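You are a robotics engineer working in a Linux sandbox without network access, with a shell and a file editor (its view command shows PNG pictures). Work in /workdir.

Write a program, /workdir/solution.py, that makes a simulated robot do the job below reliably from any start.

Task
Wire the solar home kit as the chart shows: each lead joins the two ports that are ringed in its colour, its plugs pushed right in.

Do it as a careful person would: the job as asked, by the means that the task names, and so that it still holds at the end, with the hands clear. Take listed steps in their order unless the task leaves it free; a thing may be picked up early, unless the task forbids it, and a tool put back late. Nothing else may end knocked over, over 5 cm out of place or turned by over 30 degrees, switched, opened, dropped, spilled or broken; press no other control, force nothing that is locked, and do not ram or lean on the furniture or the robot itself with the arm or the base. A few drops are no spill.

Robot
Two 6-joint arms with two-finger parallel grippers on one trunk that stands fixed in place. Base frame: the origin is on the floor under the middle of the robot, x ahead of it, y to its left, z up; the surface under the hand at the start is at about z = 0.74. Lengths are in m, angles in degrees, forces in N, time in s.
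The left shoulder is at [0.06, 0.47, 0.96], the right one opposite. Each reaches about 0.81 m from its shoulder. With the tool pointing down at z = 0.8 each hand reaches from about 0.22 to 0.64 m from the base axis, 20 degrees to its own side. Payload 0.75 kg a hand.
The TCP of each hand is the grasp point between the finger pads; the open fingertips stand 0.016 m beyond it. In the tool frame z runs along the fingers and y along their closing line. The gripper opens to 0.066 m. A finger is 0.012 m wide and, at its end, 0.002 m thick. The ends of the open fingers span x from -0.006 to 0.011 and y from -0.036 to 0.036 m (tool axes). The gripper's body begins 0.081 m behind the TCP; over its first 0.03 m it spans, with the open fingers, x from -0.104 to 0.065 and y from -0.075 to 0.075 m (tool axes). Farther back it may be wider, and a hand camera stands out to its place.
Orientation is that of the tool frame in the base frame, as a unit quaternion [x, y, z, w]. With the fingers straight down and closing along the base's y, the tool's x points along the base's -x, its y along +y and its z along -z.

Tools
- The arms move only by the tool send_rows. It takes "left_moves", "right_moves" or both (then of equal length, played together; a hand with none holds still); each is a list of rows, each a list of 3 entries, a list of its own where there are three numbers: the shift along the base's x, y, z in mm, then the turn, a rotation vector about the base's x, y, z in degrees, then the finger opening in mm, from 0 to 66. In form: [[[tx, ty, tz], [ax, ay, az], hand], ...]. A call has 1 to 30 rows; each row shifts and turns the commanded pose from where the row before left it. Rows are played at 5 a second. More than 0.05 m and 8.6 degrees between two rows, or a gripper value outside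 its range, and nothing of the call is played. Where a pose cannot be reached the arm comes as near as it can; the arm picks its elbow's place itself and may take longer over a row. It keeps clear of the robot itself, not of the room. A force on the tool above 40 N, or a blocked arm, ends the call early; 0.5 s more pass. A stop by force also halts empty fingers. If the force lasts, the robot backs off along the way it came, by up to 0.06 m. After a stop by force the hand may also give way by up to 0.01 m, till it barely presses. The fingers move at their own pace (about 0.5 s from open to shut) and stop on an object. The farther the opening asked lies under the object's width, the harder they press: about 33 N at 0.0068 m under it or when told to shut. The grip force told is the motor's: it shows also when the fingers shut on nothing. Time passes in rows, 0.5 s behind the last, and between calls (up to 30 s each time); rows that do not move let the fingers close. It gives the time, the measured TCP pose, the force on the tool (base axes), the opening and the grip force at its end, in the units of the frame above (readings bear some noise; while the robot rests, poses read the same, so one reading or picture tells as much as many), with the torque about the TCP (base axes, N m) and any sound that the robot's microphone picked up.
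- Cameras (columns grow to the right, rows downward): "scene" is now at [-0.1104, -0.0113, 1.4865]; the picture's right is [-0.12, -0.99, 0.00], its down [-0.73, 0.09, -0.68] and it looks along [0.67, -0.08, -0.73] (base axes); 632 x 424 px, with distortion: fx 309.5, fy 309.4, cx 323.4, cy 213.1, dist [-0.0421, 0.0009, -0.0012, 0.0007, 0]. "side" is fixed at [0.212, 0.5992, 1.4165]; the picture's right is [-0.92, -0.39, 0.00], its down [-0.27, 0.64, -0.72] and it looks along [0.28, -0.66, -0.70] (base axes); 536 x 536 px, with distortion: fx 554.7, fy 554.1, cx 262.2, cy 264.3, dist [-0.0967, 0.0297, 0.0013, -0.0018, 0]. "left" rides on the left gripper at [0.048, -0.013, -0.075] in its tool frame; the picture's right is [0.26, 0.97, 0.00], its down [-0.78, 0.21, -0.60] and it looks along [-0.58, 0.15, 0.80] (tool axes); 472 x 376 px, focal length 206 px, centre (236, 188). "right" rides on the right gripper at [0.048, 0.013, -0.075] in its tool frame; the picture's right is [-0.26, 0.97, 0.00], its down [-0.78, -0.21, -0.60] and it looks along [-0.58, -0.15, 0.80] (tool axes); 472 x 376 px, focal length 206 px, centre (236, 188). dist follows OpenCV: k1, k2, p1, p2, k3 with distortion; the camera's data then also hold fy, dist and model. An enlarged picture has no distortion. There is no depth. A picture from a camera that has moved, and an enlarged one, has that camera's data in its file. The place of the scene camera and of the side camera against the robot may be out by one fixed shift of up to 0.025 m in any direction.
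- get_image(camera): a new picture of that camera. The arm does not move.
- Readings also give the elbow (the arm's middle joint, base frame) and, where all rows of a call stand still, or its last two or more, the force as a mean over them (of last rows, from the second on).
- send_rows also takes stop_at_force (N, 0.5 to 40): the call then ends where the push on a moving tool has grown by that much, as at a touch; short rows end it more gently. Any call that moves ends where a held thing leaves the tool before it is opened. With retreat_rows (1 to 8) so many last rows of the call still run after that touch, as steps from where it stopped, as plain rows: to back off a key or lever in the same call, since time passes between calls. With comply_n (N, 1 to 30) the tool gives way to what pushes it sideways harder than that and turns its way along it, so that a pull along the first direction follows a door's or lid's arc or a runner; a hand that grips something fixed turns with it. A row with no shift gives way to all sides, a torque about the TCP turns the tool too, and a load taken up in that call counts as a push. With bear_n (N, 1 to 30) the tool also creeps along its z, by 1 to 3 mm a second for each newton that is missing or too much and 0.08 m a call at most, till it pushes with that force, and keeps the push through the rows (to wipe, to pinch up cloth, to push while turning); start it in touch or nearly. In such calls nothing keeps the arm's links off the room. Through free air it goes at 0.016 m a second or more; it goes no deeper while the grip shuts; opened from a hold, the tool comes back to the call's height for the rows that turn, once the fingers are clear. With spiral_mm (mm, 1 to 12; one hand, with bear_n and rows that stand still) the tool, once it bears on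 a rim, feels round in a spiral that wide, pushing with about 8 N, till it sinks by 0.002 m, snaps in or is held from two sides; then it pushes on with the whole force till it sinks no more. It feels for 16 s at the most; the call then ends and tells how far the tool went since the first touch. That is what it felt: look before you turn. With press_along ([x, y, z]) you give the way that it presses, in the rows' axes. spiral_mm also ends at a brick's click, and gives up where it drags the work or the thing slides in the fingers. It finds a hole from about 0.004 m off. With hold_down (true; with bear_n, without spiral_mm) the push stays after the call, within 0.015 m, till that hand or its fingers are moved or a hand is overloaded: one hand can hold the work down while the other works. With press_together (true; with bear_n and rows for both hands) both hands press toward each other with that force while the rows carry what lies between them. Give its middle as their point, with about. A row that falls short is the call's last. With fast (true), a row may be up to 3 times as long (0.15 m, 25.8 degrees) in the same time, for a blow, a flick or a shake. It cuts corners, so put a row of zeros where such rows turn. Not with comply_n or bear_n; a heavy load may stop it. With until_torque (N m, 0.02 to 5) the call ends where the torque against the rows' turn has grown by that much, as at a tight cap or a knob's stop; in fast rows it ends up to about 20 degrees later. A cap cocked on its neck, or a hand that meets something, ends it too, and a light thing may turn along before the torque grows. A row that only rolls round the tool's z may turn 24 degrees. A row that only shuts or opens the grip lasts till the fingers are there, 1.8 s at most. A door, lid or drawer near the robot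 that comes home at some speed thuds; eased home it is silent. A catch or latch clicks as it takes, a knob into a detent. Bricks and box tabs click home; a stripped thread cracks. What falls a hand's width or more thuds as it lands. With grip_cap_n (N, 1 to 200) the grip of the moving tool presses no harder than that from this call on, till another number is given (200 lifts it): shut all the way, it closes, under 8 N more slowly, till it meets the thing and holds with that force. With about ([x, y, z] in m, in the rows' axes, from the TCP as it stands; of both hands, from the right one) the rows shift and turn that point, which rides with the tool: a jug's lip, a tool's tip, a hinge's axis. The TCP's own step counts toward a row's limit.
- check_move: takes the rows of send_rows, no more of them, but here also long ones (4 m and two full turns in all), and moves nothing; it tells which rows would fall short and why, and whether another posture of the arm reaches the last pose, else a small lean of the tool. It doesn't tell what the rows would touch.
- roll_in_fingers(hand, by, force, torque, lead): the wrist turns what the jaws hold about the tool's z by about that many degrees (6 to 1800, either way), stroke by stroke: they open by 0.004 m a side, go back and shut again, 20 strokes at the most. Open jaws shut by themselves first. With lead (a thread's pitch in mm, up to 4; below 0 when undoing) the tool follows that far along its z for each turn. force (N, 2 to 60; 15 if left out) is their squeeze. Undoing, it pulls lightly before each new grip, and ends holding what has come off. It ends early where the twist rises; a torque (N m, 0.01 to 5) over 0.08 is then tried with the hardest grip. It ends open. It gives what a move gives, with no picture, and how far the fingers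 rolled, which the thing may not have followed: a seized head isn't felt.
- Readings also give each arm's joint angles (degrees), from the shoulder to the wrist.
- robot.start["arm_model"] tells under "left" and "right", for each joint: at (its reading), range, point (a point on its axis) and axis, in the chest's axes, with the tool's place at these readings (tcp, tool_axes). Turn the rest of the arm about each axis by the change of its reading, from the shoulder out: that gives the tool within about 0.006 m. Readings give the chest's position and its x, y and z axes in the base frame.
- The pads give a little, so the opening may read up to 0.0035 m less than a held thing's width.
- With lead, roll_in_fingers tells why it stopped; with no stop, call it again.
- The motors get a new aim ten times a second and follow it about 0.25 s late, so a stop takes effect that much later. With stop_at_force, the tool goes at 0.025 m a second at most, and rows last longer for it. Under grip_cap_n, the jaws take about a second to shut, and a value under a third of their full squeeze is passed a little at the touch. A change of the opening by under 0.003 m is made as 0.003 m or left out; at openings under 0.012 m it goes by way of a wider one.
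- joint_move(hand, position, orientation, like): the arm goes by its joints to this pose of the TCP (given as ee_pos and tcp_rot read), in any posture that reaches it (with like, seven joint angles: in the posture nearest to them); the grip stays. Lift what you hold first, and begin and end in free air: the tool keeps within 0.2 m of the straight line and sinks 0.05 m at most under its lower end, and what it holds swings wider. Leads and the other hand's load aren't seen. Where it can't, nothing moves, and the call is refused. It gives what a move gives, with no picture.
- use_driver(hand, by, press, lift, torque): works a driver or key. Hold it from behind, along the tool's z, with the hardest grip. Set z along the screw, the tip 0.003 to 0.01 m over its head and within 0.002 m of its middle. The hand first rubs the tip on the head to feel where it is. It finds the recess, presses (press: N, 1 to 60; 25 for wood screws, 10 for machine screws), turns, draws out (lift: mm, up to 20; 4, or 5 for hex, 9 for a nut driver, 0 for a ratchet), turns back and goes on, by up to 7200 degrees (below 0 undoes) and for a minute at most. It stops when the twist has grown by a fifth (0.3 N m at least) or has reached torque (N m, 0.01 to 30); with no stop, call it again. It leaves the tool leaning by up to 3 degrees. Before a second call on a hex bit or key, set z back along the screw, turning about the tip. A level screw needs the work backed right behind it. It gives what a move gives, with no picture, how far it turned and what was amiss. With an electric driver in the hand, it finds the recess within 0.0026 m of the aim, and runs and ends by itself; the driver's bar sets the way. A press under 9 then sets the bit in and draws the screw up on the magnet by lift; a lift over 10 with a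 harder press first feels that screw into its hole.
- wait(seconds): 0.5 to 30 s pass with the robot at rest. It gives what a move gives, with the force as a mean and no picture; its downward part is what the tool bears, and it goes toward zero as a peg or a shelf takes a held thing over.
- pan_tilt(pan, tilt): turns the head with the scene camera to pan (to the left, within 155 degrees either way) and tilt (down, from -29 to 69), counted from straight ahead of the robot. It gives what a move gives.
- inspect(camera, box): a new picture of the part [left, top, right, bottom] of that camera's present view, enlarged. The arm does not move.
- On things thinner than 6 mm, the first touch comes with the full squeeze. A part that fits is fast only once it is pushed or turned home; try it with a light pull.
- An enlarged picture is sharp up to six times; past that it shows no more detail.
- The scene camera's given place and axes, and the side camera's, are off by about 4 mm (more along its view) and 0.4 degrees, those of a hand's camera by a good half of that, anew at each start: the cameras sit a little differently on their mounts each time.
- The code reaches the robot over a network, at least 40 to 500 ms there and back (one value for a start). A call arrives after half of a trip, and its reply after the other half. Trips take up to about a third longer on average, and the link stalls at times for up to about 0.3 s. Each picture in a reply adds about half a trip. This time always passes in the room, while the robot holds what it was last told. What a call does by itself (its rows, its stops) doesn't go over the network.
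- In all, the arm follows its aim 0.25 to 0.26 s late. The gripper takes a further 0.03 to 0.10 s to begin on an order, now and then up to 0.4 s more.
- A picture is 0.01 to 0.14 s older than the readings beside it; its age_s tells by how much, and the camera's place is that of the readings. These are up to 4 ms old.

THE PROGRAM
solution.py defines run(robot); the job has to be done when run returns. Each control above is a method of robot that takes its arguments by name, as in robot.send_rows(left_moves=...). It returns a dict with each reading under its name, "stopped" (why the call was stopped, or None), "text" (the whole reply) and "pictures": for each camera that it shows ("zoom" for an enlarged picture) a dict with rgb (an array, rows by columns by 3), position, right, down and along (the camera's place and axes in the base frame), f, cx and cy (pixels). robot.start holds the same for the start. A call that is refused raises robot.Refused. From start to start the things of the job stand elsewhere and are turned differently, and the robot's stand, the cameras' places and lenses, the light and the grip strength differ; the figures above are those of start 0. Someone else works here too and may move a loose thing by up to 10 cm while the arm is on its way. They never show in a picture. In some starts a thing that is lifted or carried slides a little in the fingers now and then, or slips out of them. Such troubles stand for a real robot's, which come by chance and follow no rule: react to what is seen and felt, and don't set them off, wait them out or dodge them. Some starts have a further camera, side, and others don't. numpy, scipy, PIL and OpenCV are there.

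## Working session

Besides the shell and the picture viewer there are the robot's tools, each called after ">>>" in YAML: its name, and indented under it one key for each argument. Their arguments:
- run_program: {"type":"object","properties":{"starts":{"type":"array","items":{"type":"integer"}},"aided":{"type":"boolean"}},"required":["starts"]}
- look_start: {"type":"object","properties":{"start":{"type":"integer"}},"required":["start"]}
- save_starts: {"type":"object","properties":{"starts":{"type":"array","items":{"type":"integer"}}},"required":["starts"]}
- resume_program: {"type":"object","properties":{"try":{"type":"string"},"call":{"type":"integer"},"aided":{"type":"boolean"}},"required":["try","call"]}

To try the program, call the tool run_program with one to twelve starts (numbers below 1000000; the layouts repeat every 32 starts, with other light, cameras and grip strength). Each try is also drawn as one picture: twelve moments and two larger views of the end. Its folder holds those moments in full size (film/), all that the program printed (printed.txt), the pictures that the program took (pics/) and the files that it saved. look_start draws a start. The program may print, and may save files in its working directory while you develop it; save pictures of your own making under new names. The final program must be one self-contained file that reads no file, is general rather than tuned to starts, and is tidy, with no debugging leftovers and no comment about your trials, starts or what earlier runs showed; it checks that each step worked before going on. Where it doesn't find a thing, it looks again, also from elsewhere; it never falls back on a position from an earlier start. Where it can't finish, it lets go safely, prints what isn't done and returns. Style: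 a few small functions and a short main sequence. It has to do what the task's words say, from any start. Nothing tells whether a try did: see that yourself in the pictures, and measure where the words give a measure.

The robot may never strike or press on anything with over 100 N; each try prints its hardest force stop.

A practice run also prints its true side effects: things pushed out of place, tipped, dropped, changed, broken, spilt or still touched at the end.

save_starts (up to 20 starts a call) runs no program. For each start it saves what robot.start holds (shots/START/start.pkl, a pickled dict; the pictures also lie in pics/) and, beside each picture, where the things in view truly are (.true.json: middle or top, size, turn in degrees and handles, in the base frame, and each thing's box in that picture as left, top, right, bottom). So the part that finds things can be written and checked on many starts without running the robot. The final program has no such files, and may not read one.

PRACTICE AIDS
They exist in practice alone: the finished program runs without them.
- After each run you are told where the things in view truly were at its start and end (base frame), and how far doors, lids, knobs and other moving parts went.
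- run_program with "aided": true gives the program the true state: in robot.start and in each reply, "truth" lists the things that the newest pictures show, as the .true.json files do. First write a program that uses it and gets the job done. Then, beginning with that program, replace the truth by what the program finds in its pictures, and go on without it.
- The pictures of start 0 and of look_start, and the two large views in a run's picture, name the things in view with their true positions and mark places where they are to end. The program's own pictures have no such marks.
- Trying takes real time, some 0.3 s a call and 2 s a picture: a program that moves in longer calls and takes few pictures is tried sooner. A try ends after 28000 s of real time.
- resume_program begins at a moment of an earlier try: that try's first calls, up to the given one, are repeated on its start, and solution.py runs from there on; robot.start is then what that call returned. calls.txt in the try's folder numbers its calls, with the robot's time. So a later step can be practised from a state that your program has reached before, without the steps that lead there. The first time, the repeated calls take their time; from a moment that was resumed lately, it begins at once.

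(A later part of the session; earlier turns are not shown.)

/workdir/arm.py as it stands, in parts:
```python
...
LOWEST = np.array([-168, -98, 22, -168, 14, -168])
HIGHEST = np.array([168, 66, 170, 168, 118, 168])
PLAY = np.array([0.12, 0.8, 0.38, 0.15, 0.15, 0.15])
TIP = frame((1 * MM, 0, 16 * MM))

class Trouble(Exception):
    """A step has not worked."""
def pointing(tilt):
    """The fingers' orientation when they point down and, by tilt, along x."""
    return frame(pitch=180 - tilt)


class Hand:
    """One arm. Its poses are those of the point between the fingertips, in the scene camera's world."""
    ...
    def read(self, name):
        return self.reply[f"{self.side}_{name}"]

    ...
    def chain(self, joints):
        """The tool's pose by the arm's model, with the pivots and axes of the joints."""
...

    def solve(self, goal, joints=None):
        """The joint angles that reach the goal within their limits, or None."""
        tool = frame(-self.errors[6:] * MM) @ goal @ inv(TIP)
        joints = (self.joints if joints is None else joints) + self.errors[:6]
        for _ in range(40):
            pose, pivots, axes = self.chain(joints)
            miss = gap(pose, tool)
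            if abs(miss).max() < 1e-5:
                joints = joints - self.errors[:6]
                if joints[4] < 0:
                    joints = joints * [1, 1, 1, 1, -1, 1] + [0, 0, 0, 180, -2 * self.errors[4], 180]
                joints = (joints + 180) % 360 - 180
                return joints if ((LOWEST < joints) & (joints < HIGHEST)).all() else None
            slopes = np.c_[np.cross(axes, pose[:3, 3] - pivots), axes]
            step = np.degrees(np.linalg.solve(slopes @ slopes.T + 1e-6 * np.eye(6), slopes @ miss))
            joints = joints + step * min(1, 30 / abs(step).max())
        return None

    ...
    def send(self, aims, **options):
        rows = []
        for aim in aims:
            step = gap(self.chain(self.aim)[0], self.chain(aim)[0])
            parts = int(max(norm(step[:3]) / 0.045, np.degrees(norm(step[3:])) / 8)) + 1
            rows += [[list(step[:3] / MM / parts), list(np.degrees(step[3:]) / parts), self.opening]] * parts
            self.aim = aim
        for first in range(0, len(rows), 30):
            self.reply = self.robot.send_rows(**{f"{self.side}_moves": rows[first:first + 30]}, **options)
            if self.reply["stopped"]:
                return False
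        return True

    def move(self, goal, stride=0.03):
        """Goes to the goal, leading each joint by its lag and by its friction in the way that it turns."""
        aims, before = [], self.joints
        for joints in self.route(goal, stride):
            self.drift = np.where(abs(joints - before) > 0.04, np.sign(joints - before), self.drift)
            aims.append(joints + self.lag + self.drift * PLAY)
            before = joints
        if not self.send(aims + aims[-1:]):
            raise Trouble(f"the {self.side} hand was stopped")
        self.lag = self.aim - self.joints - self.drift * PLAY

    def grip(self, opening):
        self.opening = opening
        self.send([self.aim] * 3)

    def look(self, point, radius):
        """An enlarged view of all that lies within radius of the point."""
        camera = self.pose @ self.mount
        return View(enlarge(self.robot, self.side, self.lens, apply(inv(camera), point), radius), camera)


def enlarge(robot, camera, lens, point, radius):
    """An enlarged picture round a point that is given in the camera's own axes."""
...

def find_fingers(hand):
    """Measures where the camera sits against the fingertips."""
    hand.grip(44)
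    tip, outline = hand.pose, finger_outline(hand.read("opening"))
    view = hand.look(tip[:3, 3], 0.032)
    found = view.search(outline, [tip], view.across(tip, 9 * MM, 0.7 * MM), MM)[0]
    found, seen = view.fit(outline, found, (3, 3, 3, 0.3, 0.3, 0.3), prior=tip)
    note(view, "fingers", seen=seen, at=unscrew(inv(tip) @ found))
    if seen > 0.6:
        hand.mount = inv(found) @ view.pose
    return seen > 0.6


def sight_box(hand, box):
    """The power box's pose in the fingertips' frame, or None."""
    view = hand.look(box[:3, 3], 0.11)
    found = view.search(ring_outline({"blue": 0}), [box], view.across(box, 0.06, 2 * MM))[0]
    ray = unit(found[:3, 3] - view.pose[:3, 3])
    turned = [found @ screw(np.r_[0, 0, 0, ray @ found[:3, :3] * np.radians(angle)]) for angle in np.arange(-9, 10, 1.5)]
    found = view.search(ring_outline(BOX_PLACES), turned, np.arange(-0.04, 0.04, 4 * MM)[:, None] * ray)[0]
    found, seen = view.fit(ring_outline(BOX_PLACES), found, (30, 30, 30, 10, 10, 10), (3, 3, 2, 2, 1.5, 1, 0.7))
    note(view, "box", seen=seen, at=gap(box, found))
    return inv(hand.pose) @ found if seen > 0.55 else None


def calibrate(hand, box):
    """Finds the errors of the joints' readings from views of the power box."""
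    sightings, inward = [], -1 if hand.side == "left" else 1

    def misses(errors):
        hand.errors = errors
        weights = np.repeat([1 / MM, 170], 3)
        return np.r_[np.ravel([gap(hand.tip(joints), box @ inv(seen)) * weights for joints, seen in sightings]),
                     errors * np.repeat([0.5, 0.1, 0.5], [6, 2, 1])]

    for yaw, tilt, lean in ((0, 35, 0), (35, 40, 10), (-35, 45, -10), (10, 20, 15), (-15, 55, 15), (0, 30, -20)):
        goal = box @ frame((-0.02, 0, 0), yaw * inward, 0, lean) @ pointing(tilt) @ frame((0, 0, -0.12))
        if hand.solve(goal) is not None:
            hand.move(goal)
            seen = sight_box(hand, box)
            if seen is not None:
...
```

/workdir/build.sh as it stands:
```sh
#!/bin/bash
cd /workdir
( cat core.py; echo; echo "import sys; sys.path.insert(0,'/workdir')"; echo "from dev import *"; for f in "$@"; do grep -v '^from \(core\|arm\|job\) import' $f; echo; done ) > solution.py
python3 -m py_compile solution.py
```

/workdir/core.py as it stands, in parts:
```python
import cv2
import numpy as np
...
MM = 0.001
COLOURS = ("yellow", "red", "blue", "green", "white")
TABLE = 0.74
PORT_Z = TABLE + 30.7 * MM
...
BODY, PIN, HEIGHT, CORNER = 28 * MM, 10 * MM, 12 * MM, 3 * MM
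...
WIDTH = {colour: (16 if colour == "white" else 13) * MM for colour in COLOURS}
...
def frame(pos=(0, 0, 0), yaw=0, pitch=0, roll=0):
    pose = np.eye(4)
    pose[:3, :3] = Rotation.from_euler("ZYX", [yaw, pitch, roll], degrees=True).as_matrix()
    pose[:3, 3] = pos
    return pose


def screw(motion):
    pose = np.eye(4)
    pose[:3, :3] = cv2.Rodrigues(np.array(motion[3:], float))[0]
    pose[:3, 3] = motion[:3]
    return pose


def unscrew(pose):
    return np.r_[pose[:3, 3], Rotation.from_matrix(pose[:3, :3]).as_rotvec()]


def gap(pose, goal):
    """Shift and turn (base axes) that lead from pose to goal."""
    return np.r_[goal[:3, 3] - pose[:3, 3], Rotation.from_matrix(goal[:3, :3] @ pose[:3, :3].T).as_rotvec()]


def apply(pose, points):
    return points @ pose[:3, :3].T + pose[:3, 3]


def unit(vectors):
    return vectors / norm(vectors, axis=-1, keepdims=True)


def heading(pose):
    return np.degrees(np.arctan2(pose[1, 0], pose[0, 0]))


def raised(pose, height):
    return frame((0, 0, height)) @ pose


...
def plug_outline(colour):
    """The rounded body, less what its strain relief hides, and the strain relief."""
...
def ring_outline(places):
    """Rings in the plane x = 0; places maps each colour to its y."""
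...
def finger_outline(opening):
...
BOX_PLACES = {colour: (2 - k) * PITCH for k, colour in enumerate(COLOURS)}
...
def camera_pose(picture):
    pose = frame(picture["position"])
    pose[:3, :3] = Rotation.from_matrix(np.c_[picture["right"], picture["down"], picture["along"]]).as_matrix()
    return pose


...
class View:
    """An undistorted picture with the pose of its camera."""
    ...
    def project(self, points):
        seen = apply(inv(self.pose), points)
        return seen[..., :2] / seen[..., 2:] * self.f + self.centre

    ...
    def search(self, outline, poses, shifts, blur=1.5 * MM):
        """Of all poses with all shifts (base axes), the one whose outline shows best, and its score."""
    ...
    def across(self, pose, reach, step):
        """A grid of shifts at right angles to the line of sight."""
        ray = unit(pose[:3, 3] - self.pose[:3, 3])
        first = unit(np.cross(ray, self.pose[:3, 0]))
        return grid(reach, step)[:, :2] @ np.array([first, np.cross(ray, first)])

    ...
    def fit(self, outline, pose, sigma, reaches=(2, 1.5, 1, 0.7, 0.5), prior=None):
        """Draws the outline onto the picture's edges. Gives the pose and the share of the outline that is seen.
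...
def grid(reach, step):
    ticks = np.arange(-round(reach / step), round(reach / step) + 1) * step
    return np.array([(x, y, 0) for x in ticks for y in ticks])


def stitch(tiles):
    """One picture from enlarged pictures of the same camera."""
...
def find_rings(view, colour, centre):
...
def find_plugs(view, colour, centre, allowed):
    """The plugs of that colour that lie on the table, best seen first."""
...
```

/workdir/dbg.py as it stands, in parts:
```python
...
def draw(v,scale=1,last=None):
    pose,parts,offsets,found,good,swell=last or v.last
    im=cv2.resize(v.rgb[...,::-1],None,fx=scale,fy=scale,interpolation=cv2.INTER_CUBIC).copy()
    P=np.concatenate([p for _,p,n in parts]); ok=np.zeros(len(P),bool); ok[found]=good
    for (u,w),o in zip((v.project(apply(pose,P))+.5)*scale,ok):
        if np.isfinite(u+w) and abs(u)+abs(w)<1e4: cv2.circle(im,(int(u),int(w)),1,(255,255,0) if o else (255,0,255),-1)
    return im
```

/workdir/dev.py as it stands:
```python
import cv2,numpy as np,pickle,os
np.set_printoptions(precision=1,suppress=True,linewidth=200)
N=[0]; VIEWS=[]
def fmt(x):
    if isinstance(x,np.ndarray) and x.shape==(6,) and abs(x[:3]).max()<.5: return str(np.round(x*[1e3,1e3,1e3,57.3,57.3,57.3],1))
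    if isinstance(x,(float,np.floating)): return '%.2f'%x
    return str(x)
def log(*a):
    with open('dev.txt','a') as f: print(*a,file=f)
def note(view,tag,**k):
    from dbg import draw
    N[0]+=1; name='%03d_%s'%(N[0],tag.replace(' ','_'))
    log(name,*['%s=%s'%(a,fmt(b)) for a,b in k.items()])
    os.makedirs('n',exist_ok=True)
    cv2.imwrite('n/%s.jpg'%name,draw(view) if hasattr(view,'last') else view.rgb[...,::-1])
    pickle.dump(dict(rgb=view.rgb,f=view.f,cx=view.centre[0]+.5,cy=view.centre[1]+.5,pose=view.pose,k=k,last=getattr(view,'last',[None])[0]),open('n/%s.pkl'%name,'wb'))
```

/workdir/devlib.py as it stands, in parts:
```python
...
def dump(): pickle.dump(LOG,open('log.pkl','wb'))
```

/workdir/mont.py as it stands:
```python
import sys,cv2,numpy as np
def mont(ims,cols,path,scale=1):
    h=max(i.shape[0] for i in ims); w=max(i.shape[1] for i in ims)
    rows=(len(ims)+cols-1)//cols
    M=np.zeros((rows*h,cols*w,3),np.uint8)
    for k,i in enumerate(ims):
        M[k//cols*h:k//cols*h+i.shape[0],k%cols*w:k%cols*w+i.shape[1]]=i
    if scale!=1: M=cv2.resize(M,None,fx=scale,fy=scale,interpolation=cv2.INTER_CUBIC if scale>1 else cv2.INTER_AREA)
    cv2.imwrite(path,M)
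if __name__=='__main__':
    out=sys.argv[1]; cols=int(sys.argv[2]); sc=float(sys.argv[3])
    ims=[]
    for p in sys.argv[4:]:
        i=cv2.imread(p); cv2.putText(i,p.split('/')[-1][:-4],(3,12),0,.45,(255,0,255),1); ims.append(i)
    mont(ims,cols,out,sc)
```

View /workdir/v/a.png

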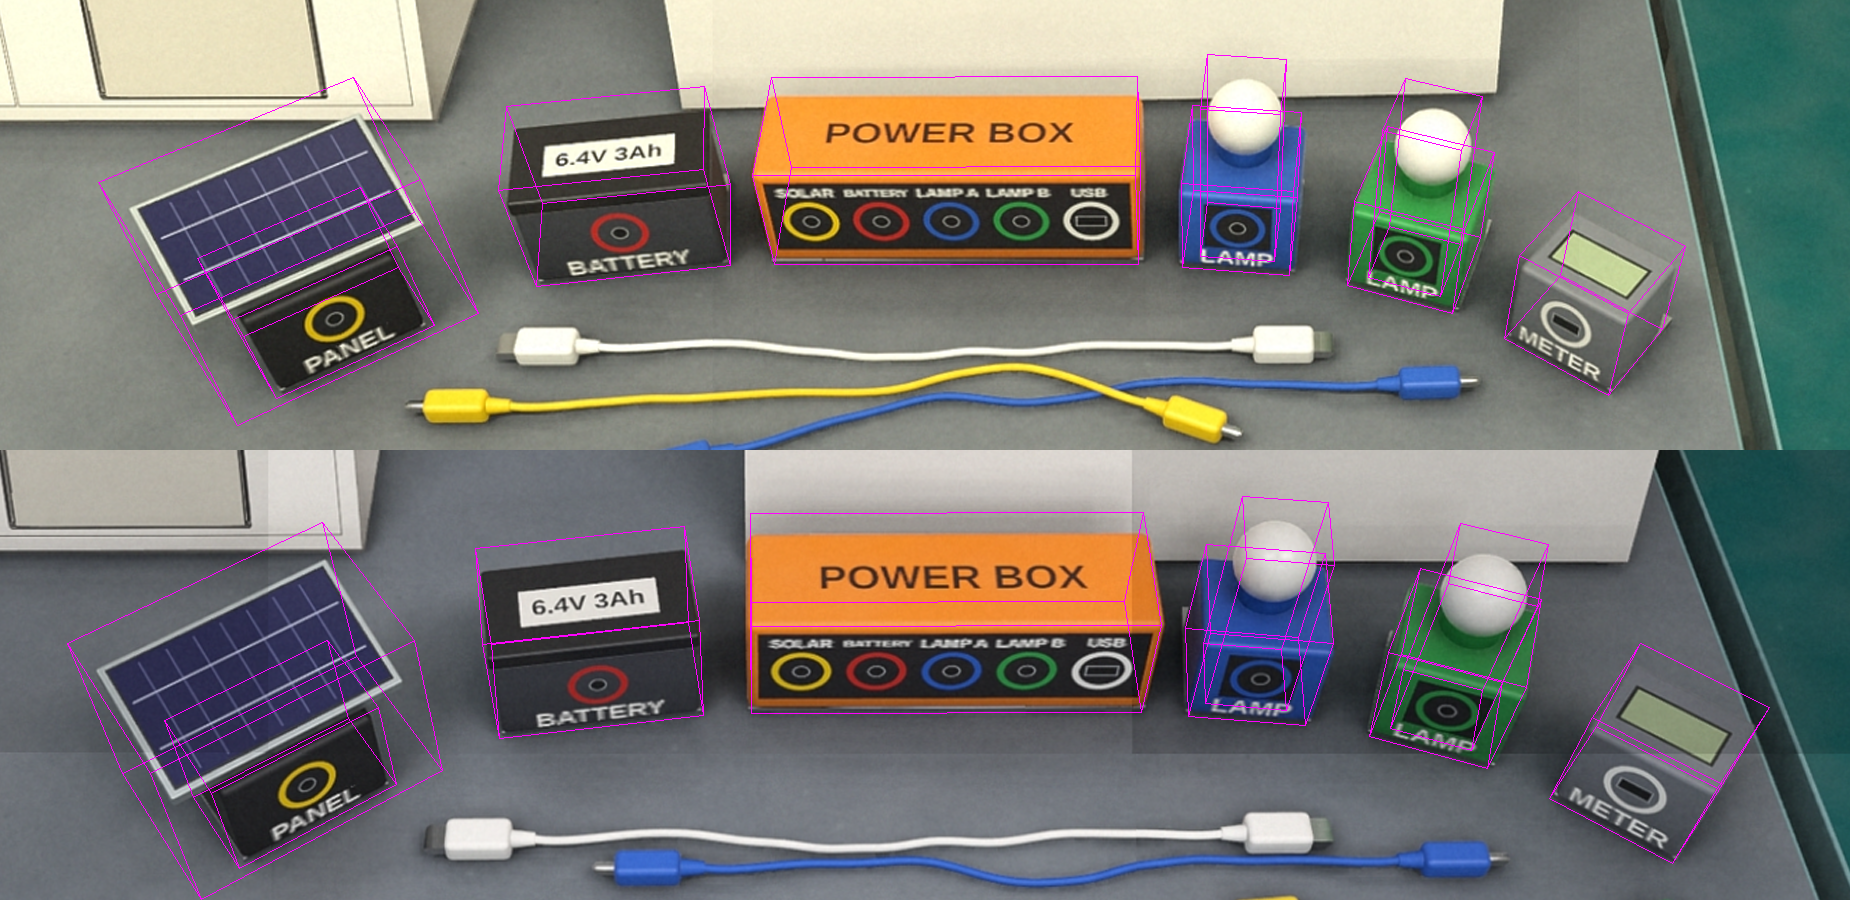

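```bash
cd /workdir && python3 - <<'E'
s=open('arm.py').read()
s=s.replace('''TIP = frame''','''STIFFNESS = np.array([70, 260, 350, 58, 122, 16])
BENT = np.array([50, 30, 70, 0, 80, 0])
TIP = frame''')
s=s.replace("def solve(self, goal, joints=None):","def solve(self, goal, joints=BENT):")
s=s.replace("joints = (self.joints if joints is None else joints) + self.errors[:6]","joints = joints + self.errors[:6]")
s=s.replace('''            if self.reply["stopped"]:
                return False
        return True
''','''            if self.reply["stopped"]:
                log("STOP", self.reply["stopped"])
                self.aim = self.joints
                return False
        return True
''')
s=s.replace('''            raise Trouble(f"the {self.side} hand was stopped")''','''            raise Trouble(self.reply["stopped"])''')
s=s.replace('''    def grip(self, opening):
        self.opening = opening
        self.send([self.aim] * 3)
''','''    def bend(self, point, force):
        """How far the soft joints must be led for the hand to push with that force at that point."""
        _, pivots, axes = self.chain(self.joints)
        return np.degrees(np.cross(axes, point - pivots) @ force / STIFFNESS)

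    def grip(self, opening):
        self.opening = opening
        self.send([self.aim] * 3)
''')
a=s.index('def find_fingers')
s=s[:a]+'''def find_fingers(hand):
    """Measures where the camera sits against the fingertips."""
    tip, outline = hand.pose, finger_outline(hand.read("opening"))
    view = hand.look(tip[:3, 3], 0.032)
    found = view.search(outline, [tip], view.across(tip, 9 * MM, 0.7 * MM), MM)[0]
    found, seen = view.fit(outline, found, (3, 3, 3, 0.3, 0.3, 0.3), prior=tip)
    note(view, "fingers", seen=seen, at=unscrew(inv(tip) @ found))
    return seen, inv(found) @ view.pose


def sight_box(hand, box):
    """The pose of the hand's camera, as the power box's rings tell it, or None."""
    view, outline = hand.look(box[:3, 3], 0.11), ring_outline(BOX_PLACES)
    found = view.search(ring_outline({"blue": 0}), [box], view.across(box, 0.06, 2 * MM))[0]
    ray = unit(found[:3, 3] - view.pose[:3, 3])
    rolled = [found @ screw(np.r_[0, 0, 0, ray @ found[:3, :3] * roll]) for roll in np.radians(np.arange(-9, 10, 1.5))]
    found = view.search(outline, rolled, np.arange(-0.04, 0.04, 4 * MM)[:, None] * ray)[0]
    found, seen = view.fit(outline, found, (30, 30, 30, 10, 10, 10), (3, 3, 2, 2, 1.5, 1, 0.7))
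    note(view, "box", seen=seen, at=gap(box, found))
    return box @ inv(found) @ view.pose if seen > 0.55 else None


def calibrate(hand, box):
    """Finds the camera's mount and the errors of the joints' readings from views of the power box."""
    sightings, mounts, inward = [], [], -1 if hand.side == "left" else 1

    def misses(errors):
        hand.errors = errors
        gaps = np.array([gap(hand.tip(joints), camera @ inv(hand.mount)) for joints, camera in sightings])
        return np.r_[np.ravel(gaps * np.repeat([1 / MM, 170], 3)), errors * np.repeat([0.5, 0.1, 0.5], [6, 2, 1])]

    hand.opening = 44
    for yaw, tilt, lean in ((15, 35, 10), (40, 40, 0), (-30, 45, 10), (10, 20, 20), (-10, 55, 15), (0, 30, -15),
                            (50, 20, 15), (25, 50, 25), (60, 45, -10)):
        goal = box @ frame((-0.02, 0, 0), yaw * inward, 0, -lean * inward) @ pointing(tilt) @ frame((0, 0, -0.12))
        if len(sightings) < 5 and hand.solve(goal) is not None:
            hand.move(goal)
            mounts += [find_fingers(hand)]
            hand.mount = max(mounts, key=lambda mount: mount[0])[1]
            camera = sight_box(hand, box)
            if camera is not None:
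                sightings.append((hand.joints, camera))
                hand.errors = least_squares(misses, hand.errors, loss="soft_l1", f_scale=2).x
    log("errors", hand.errors, abs(misses(hand.errors)[:-9]).max())
    return len(sightings) >= 3
'''
open('arm.py','w').write(s)
E
cat > job.py <<'E'
from core import *
from arm import *


# ---------------------------------------------------------------- the scene

# Blocks behind each device's port, in mm: front, back, half width, height.
BLOCKS = {"box": [(0, 60, 89, 61), (95, 300, 900, 400)],
          "yellow": [(0, 65, 54, 66), (25, 65, 54, 90)],
          "red": [(0, 50, 47, 64)],
          "blue": [(0, 50, 27, 58), (6, 42, 17, 97)],
          "green": [(0, 50, 27, 58), (6, 42, 17, 97)],
          "white": [(0, 50, 29, 58)]}
DECK_X, DECK_Z = 0.16, 0.9


def park(hand):
    hand.move(frame((0.22, 0.52 if hand.side == "left" else -0.52, 1.0)) @ pointing(0), 0.04)


def photograph(robot):
    """A sharp picture of the whole table top from the head."""
    lens = robot.get_image(camera="scene")["pictures"]["scene"]
    middle = apply(inv(camera_pose(lens)), np.array([0.4, 0, TABLE]))
    step = np.array(lens["rgb"].shape[1::-1]) / 1450 * middle[2]
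    tiles = [enlarge(robot, "scene", lens, middle + np.r_[step * [i, j] * 0.96, 0], step[1] / 2)
             for i in (-1, 0, 1) for j in (-0.5, 0.5)]
    picture = stitch(tiles)
    return View(picture, camera_pose(picture))


class Kit:
    """The ports as the head camera sees them, x pointing into each, and the plugs in its last picture."""

    def __init__(self, robot):
        self.robot = robot
        robot.pan_tilt(pan=0, tilt=52)
        view = photograph(robot)
        rings = {colour: find_rings(view, colour, (0.45, 0)) for colour in COLOURS}
        middle = min(rings["blue"], key=lambda blue: min(norm(gap(blue, red)[:3]) for red in rings["red"]))
        box, seen = view.fit(ring_outline(BOX_PLACES), middle, (30, 30, 30, 0.4, 0.4, 10), (3, 3, 2, 1.5, 1, 0.7, 0.5))
        view.pose = self.camera = raised(view.pose, PORT_Z - box[2, 3])
        self.box = frame(np.r_[box[:2, 3], PORT_Z], heading(box))
        self.ports, self.devices = {}, {"box": self.box}
        for colour in COLOURS:
            inner = self.box @ frame((0, BOX_PLACES[colour], 0))
            outer = max(find_rings(view, colour, (0.45, 0)), key=lambda ring: norm(gap(ring, inner)[:3]))
            self.devices[colour] = outer
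            self.ports[colour, 1], self.ports[colour, -1] = sorted((inner, outer), key=lambda port: -port[1, 3])
        self.seated = set()

    def room(self, points):
        """How far each point is from the devices, the chart and the robot's deck."""
        distances = [norm(np.maximum(points[..., ::2] - [DECK_X, DECK_Z], 0), axis=-1)]
        for name, blocks in BLOCKS.items():
            x, y, _ = np.moveaxis(apply(inv(self.devices[name]), points), -1, 0)
            for front, back, half, height in np.multiply(blocks, MM):
                beyond = np.array([np.maximum(front - x, x - back), abs(y) - half, points[..., 2] - TABLE - height])
                distances.append(norm(np.maximum(beyond, 0), axis=0) + np.minimum(beyond.max(0), 0))
        return np.min(distances, 0)

    def in_front(self, points):
        return np.all([apply(inv(device), points)[..., 0] < 0 for device in self.devices.values()], 0)

    def survey(self):
        view = photograph(self.robot)
        view.pose = self.camera
        self.loose = {}
        for colour in COLOURS:
            empty = [key for key in self.ports if key[0] == colour and key not in self.seated]
            homes = [self.ports[key] @ frame((-BODY / 2, 0, 0)) for key in self.seated if key[0] == colour]
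            taken = [view.project(home[:3, 3]) for home in homes]
            plugs = find_plugs(view, colour, (0.45, 0), self.in_front) if empty else []
            plugs = [(merit, plug) for merit, plug in plugs if all(norm(view.project(plug[:3, 3]) - t) > 25 for t in taken)]
            self.loose[colour] = plugs[:len(empty)]
        log("loose", {c: [(round(m, 1), round(p[0, 3] * 1e3), round(p[1, 3] * 1e3), round(heading(p))) for m, p in l] for c, l in self.loose.items()})
        note(view, "scene")


# ---------------------------------------------------------------- planning

def hand_points(opening):
    """Points on the fingers, the rail, the camera and the housing, in the fingertips' frame."""
    rows = [(5 + 0.33 * up, opening / 2 + min(2 + 0.47 * up, 25), up) for up in (0, 15, 30, 45, 60, 80)]
    fingers = [(x * i, y * j, -up) for x, y, up in rows for i in (-1, 1) for j in (-1, 0, 1)]
    rail = product((-25, 25), np.linspace(-75, 75, 7), (-97, -127))
    camera = product((40, 65), (-25, 25), (-80, -105))
    housing = product((-104, -60, 30), (-25, 25), (-115, -165))
    return np.array([*fingers, *rail, *camera, *housing]) * MM


def level(pose):
    return frame(pose[:3, 3], heading(pose))


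def grasp(tilt, lean=0):
    """The fingertips' pose in the frame of a plug."""
    return frame((2 * MM, 0, -3 * MM), roll=lean) @ pointing(tilt)


def strain(kit, hand, poses, opening):
    """How near these poses bring the arm to its limits and the hand to other things; infinite if too near."""
    room = min(kit.room(apply(pose, hand_points(opening))).min() for pose in poses)
    if room < 2 * MM:
        return np.inf
    joints = [BENT]
    for pose in poses:
        joints.append(hand.solve(pose, joints[-1]))
        if joints[-1] is None:
            return np.inf
    slack = np.minimum(joints[1:] - LOWEST, HIGHEST - joints[1:]).min()
    return max(0, 10 - slack) / 3 + max(0, 10 - room / MM) / 4


def best_lean(leans, cost):
    best = (np.inf, 0)
    for lean in leans:
        if abs(lean) / 10 < best[0]:
            best = min(best, (abs(lean) / 10 + cost(lean), lean))
    return best


def plan(kit, hands, key, plug):
    """The easiest way to take the plug to the port: (cost, hand, tilt, lean on the table, lean at the port)."""
    colour, port, ways = key[0], kit.ports[key], []
    opening = WIDTH[colour] / MM + 9

    def at_plug(lean):
        hold = level(plug) @ grasp(tilt, lean)
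        return 2 * abs(lean) / 10 + strain(kit, hand, [hold, hold @ frame((0, 0, -0.05)), raised(hold, 0.05)], opening)

    def at_port(lean):
        hold = port @ frame((-BODY / 2, 0, 0), roll=lean) @ grasp(tilt)
        poses = [hold, hold @ frame((0, 0, -0.04)), frame(port[:3, :3] @ [-0.05, 0, 0.03]) @ hold]
        return strain(kit, hand, poses, opening)

    for hand, tilt in product(hands, (20, 30, 40, 10)):
        taking, first = best_lean((0, 8, -8, 16, -16), at_plug)
        if taking < np.inf:
            giving, second = best_lean((0,) if colour == "white" else (0, 8, -8, 16, -16, 24, -24), at_port)
            ways.append((abs(tilt - 24) / 10 + taking + giving, hand, tilt, first, second))
    return min(ways, key=lambda way: way[0], default=(np.inf,))


def choose(kit, hands, failures):
    """The next plug and port: a lead that is begun comes first, then the one nearest to the devices."""
    jobs = []
    for key in set(kit.ports) - kit.seated:
        plugs = [plug for _, plug in kit.loose[key[0]]]
        for plug in plugs:
            wrong_end = any((other[1, 3] - plug[1, 3]) * key[1] > 0 for other in plugs)
            distance = np.mean([kit.box[0, 3] - other[0, 3] for other in plugs]) * ((key[0], -key[1]) not in kit.seated)
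            jobs.append((100 * distance + 15 * wrong_end + 8 * failures[key], key, plug))
    best = (np.inf,)
    for cost, key, plug in sorted(jobs, key=lambda job: job[:2]):
        if cost < best[0]:
            way = plan(kit, hands, key, plug)
            if cost + way[0] < best[0]:
                best = (cost + way[0], key, plug, *way[1:])
    return best[1:]


# ---------------------------------------------------------------- plugging

def sight_plug(hand, colour, guess, reach):
    """The pose of a plug that is not held, as the hand's camera sees it."""
    view, outline = hand.look(guess[:3, 3], reach + 0.03), plug_outline(colour)
    turned = [guess @ frame(yaw=yaw) for yaw in range(-16, 17, 4)]
    found, score = view.search(outline, turned, grid(reach, 1.2 * MM))
    found, seen = view.fit(outline, found, (10, 10, 3, 5, 5, 10))
    note(view, "plug", score=score, seen=seen, at=unscrew(inv(guess) @ found), z=found[2, 3] * 1e3)
    if seen < 0.45:
        raise Trouble(f"the {colour} plug is not where it was")
    return found


def sight_held(hand, colour, held):
    """The plug's pose in the fingertips' frame, and the view."""
    guess, outline = hand.pose @ held, plug_outline(colour)
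    view = hand.look(apply(guess, np.array([0.012, 0, 0])), 0.036)
    pitched = [guess @ frame(pitch=pitch) for pitch in range(-15, 16, 3)]
    found, score = view.search(outline, pitched, grid(4 * MM, 0.7 * MM)[:, [0, 2, 1]] @ guess[:3, :3].T, 0.7 * MM)
    found, seen = view.fit(outline, found, (3, 0.5, 1.5, 0.5, 5, 1), (1.5, 1, 0.7, 0.5, 0.5), guess)
    note(view, "held", score=score, seen=seen, at=unscrew(inv(guess) @ found))
    if seen < 0.4:
        raise Trouble(f"the {colour} plug is not seen in the fingers")
    return inv(hand.pose) @ found, view


def sight_port(view, colour, guess, reach):
    outline = ring_outline({colour: 0})
    found, score = view.search(outline, [guess], view.across(guess, reach, 0.7 * MM), MM)
    found, seen = view.fit(outline, found, (3, 3, 3, 0.01, 0.2, 0.2), (1.5, 1, 0.7, 0.5), guess)
    note(view, "port", score=score, seen=seen, at=unscrew(inv(guess) @ found))
    return found if seen > 0.2 else guess


def pick(hand, colour, plug, tilt, lean):
    """Takes the plug off the table. Gives its pose in the fingertips' frame."""
    width, hold = WIDTH[colour], grasp(tilt, lean)
    hand.opening = width / MM + 20
    hover = level(plug) @ hold @ frame((0, 0, -0.05))
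    if hand.solve(raised(hover, 0.07)) is not None:
        hand.move(raised(hover, 0.07), 0.04)
    hand.move(hover)
    plug = sight_plug(hand, colour, plug, 0.015)
    hand.opening = width / MM + 9
    for back in (0.025, 0.013):
        hand.move(level(plug) @ hold @ frame((0, 0, -back)))
        plug = sight_plug(hand, colour, plug, 0.004)
    for _ in range(2):
        hand.move(level(plug) @ hold, 0.006)
        miss = unscrew(inv(level(plug) @ hold) @ hand.pose)
        log("  down", fmt(miss), hand.read("contact_force"))
        if norm(miss[:3]) < 1.5 * MM:
            break
    hand.grip(0)
    log("  shut", hand.read("opening"), hand.read("grasp_force"))
    if not width - 3 * MM < hand.read("opening") < width + 0.7 * MM:
        raise Trouble(f"the fingers have not closed on the {colour} plug alone")
    held = inv(hand.pose) @ plug
    held = frame((held[0, 3], 0, held[2, 3])) @ inv(pointing(tilt))
    hand.move(raised(hand.pose, 0.05), 0.02)
    return sight_held(hand, colour, held)[0]


def line_up(hand, colour, held, port, lean, distances):
    """Brings the pin in front of the hole by sight. Gives the poses of the plug in the hand and of the port."""
    for distance in distances:
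        hand.move(port @ frame((-distance * MM, 0, 0), roll=lean) @ inv(held @ NOSE), 0.01)
        held, view = sight_held(hand, colour, held)
        port = sight_port(view, colour, port, 0.006 if distance > 10 else 0.002)
        miss = unscrew(inv(port @ frame(roll=lean)) @ hand.pose @ held @ NOSE)
        log("  gap", distance, fmt(miss))
        if distance < 4 and norm(miss[1:3]) < 0.7 * MM and norm(miss[3:]) < np.radians(2):
            break
    return held, port


def push(hand, nose, port):
    """Pushes along the port's axis, harder and harder, while the hand is kept on it. True when the plug snaps in."""
    lead, snapped = hand.aim - hand.joints, False
    for force in range(0, 33, 3):
        depth = (inv(port) @ hand.pose @ nose)[0, 3]
        here, ahead = [hand.solve(port @ frame((depth + step, 0, 0)) @ inv(nose), hand.joints) for step in (0, MM / 2)]
        if ahead is None or here is None or (force > 12 and depth < 1.5 * MM):
            break
        lead += 0.6 * (here - hand.joints)
        going = hand.send([ahead + lead + hand.bend((hand.pose @ nose)[:3, 3], port[:3, 0] * force)] * 2)
        snapped = "snap" in hand.reply["text"]
        log("  push", force, fmt(unscrew(inv(port) @ hand.pose @ nose)), hand.read("contact_force"), snapped)
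        if snapped or not going:
            break
    hand.drift[:] = 0
    hand.send([hand.joints + hand.lag] * 2)
    return snapped


def plug_in(hand, colour, held, port, lean):
    hand.move(port @ frame((-0.04, 0, 0.03), roll=lean) @ inv(held @ NOSE), 0.02)
    held = sight_held(hand, colour, held)[0]
    for distances in ((24, 14, 7, 3, 2.5, 2, 2), (8, 5, 3, 2.5, 2, 2), (8, 5, 3, 2.5, 2, 2)):
        held, port = line_up(hand, colour, held, port, lean, distances)
        if push(hand, held @ NOSE, port @ frame(roll=lean)):
            return port
    raise Trouble(f"the {colour} plug does not go in")


def withdraw(hand, opening):
    hand.grip(opening)
    for step in (frame((0, 0, -0.02)), frame((0, 0, -0.02))):
        if hand.solve(hand.pose @ step) is not None:
            hand.move(hand.pose @ step, 0.01)


def leave(hand):
    if hand.pose[2, 3] < TABLE + 0.12:
        for back in (0.02, 0.05, 0.1):
            clear = frame((-back, 0, TABLE + 0.14 - hand.pose[2, 3])) @ hand.pose
            if hand.solve(clear) is not None:
                hand.move(clear)
                break
    park(hand)


def run(robot):
    hands = [Hand(robot, side) for side in ("left", "right")]
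    for hand in hands:
        park(hand)
    kit, failures = Kit(robot), Counter()
    for hand in hands:
        calibrate(hand, kit.box)
        park(hand)
    for _ in range(16):
        kit.survey()
        job = choose(kit, hands, failures)
        if not job:
            break
        key, plug, hand, tilt, first, second = job
        log("JOB", key, hand.side, tilt, first, second, "t", hand.reply["time_s"])
        try:
            held = pick(hand, key[0], plug, tilt, first)
            plug_in(hand, key[0], held, kit.ports[key], second)
            kit.seated.add(key)
        except Trouble as trouble:
            failures[key] += 1
            log("TROUBLE", trouble)
            print(trouble)
        withdraw(hand, WIDTH[key[0]] / MM + 9)
        leave(hand)
    print("not done:", set(kit.ports) - kit.seated)
E
sed -i 's/^import cv2$/from collections import Counter\nfrom itertools import product\n\nimport cv2/' core.py
python3 - <<'E'
s=open('/workdir/core.py').read()
s=s.replace('''def screw(motion):''','''NOSE = frame((BODY / 2 + PIN, 0, 0))


def screw(motion):''',1)
open('/workdir/core.py','w').write(s)
s=open('/workdir/dev.py').read()
s=s.replace("    pickle.dump(dict(rgb","    if tag!='scene': pickle.dump(dict(rgb")
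s=s.replace("draw(view) if hasattr(view,'last') else","draw(view) if hasattr(view,'last') and tag!='scene' else")
s=s.replace("view.rgb[...,::-1])\n","view.rgb[...,::-1])\n    if tag=='scene': pickle.dump(dict(rgb=cv2.imencode('.jpg',view.rgb,[1,97])[1],f=view.f,cx=view.centre[0]+.5,cy=view.centre[1]+.5,pose=view.pose),open('n/%s.pkl'%name,'wb'))\n")
open('/workdir/dev.py','w').write(s)
E
./build.sh arm.py job.py; df -h /workdir | tail -1; du -sh runs
```

```text
/dev/vda        252G  2.1G   80G   3% /
463M	runs
```

>>> run_program:
  starts: [0]

```text
start 0: the program ran to its end; ended at 536 s after 538 calls; force stops 0; side effects: none; picture: runs/016_start0/film.png
truly, at the start (base frame, m): yellow test lead middle [0.37, 0.114, 0.743]; yellow plug middle [0.358, 0.284, 0.746], turned 4.0 degrees; yellow plug middle [0.382, -0.056, 0.746], turned -176.0 degrees; red test lead middle [0.289, 0.067, 0.743]; red plug middle [0.287, 0.237, 0.746], turned 0.0 degrees; red plug middle [0.289, -0.104, 0.746], turned -180.0 degrees; blue test lead middle [0.396, 0.022, 0.743]; blue plug middle [0.404, 0.193, 0.746], turned -3.0 degrees; blue plug middle [0.387, -0.148, 0.746], turned 177.0 degrees; green test lead middle [0.347, -0.092, 0.743]; green plug middle [0.346, 0.079, 0.746], turned 0.0 degrees; green plug middle [0.347, -0.263, 0.746], turned -180.0 degrees; white test lead middle [0.451, 0.032, 0.743]; white plug middle [0.45, 0.202, 0.746], turned 0.0 degrees; white plug middle [0.451, -0.139, 0.746], turned -180.0 degrees; wiring chart middle [0.667, -0.051, 0.904], turned -94.0 degrees
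truly, at the end (base frame, m): yellow test lead middle [0.395, 0.151, 0.755]; yellow plug middle [0.43, 0.284, 0.772], turned -55.0 degrees; yellow plug middle [0.488, 0.084, 0.772], turned -90.0 degrees; red test lead middle [0.395, 0.105, 0.757]; red plug middle [0.481, 0.171, 0.772], turned -82.0 degrees; red plug middle [0.488, 0.051, 0.772], turned -90.0 degrees; blue test lead middle [0.428, -0.007, 0.759]; blue plug middle [0.488, 0.018, 0.772], turned -90.0 degrees; blue plug middle [0.483, -0.116, 0.772], turned -96.0 degrees; green test lead middle [0.393, -0.091, 0.759]; green plug middle [0.488, -0.016, 0.772], turned -89.0 degrees; green plug middle [0.465, -0.19, 0.773], turned -110.0 degrees; white test lead middle [0.384, -0.129, 0.757]; white plug middle [0.487, -0.049, 0.772], turned -90.0 degrees; white plug middle [0.426, -0.257, 0.772], turned -128.0 degrees; lantern cell middle [0.302, -0.58, 0.756], turned -90.0 degrees
truly, parts that move: white flat box right front ear turns from 90 (shut) to 0 (open) degrees: -0 at the start, -0 to -0 on the way, -0 at the end
not done: set()
```

```bash
cd /workdir && cp solution.py v1_dev.py
cat > summ.py <<'E'
import sys,re
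for d in sys.argv[1:]:
    print('==',d); cur=None
    def out():
        if cur: print(cur['job'],'| plug',cur['plug'],'dn',cur['dn'],'op',cur['op'],'| piv',cur['piv'],'held',min(cur['hs'] or [0]),'port',min(cur['ps'] or [0]),'gaps',cur['gaps'],cur['last'],'| push',cur['push'],*cur['x'])
    for l in open(d+'/dev.txt'):
        l=l.rstrip()
        if l.startswith('JOB'):
            out(); cur=dict(job=l[4:].replace("'",'').replace('(','').replace(')','').replace(',',''),plug=[],dn=0,op='',piv=0,hs=[],ps=[],gaps=0,last='',push=[],x=[])
        elif l.startswith('errors'): print(l)
        elif cur is None: continue
        elif '_plug ' in l: cur['plug'].append(float(re.search(r'seen=(\S+)',l)[1]))
        elif '_held ' in l:
            cur['hs'].append(float(re.search(r'seen=(\S+)',l)[1]))
            if not cur['push']: cur['piv']=round(cur['piv']+float(re.search(r'at=\[(.*?)\]',l)[1].split()[4]),1)
        elif '_port ' in l: cur['ps'].append(float(re.search(r'seen=(\S+)',l)[1]))
        elif l.startswith('  down'): cur['dn']+=1
        elif l.startswith('  shut'): cur['op']=l.split()[1]
        elif l.startswith('  gap'): cur['gaps']+=1; cur['last']=','.join(re.search(r'\[(.*?)\]',l)[1].split()[1:3])
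        elif l.startswith('  push'):
            w=l.split(); e='%s:%s%s'%(w[1],re.search(r'\[(.*?)\]',l)[1].split()[0],'!' if l.endswith('True') else '')
            if w[1]=='0': cur['push'].append(e)
            else: cur['push'][-1]=e
        elif l.startswith(('TROUBLE','STOP','NB')): cur['x'].append(l[:90])
    out()
E
python3 summ.py runs/016_start0; python3 mont.py v/a.png 3 .35 runs/016_start0/n/*scene.jpg; du -sh runs/016_start0
```

```text
== runs/016_start0
errors [ 1.4  0.3  0.2 -4.6 -1.1 -1.1 -9.4 -6.5 -0.7] 1.431119311034443
errors [  0.5   0.4  -0.4  -2.   -2.    1.8 -16.6  -3.4  -1.3] 1.0660332508062464
white -1 right 20 0 0 t 56.5 | plug [1.0, 1.0, 1.0] dn 1 op 0.0148 | piv -0.1 held 0.78 port 0.46 gaps 7 2.3,0. | push ['24:9.6!'] STOP stopped in row 2 (right hand): the arm was blocked; the commanded pose is now the mea
white 1 right 30 0 0 t 106.2 | plug [1.0, 1.0, 1.0] dn 2 op 0.015 | piv 1.7 held 0.58 port 0.46 gaps 5 0.5,0. | push ['18:10.1!']
blue -1 right 20 0 0 t 150.8 | plug [1.0, 1.0, 1.0] dn 1 op 0.0117 | piv -1.1 held 0.78 port 0.4 gaps 5 -0.3,0.1 | push ['21:9.6!']
blue 1 left 30 0 0 t 34.0 | plug [0.97, 1.0, 0.99] dn 1 op 0.0117 | piv -0.4 held 0.72 port 0.36 gaps 6 0.,-0.1 | push ['15:10.5!']
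yellow 1 left 20 0 0 t 242.7 | plug [0.99, 1.0, 1.0] dn 1 op 0.0117 | piv -0.5 held 0.72 port 0.45 gaps 4 0.2,0.1 | push ['18:10.2!']
yellow -1 left 20 0 0 t 285.2 | plug [1.0, 1.0, 1.0] dn 1 op 0.0117 | piv 0.5 held 0.53 port 0.39 gaps 19 0.4,-0.2 | push ['12:-0.6', '12:0.7', '15:8.5!']
green -1 right 20 0 0 t 196.5 | plug [1.0, 0.94, 1.0] dn 1 op 0.0117 | piv -2.5 held 0.85 port 0.53 gaps 4 -0.1,-0.6 | push ['18:10.5!']
green 1 right 30 0 0 t 397.2 | plug [1.0, 1.0, 1.0] dn 2 op 0.0117 | piv -0.1 held 0.83 port 0.38 gaps 4 -0.3,-0.2 | push ['18:10.7!']
red -1 left 20 0 0 t 354.6 | plug [1.0, 1.0, 1.0] dn 2 op 0.0117 | piv 1.1 held 0.69 port 0.35 gaps 11 0.2,-0.1 | push ['12:-0.6', '15:7.4!']
red 1 left 20 0 0 t 495.0 | plug [1.0, 1.0, 1.0] dn 2 op 0.0117 | piv 0.2 held 0.67 port 0.44 gaps 4 0.4,-0.2 | push ['15:10.7!']
194M	runs/016_start0
```

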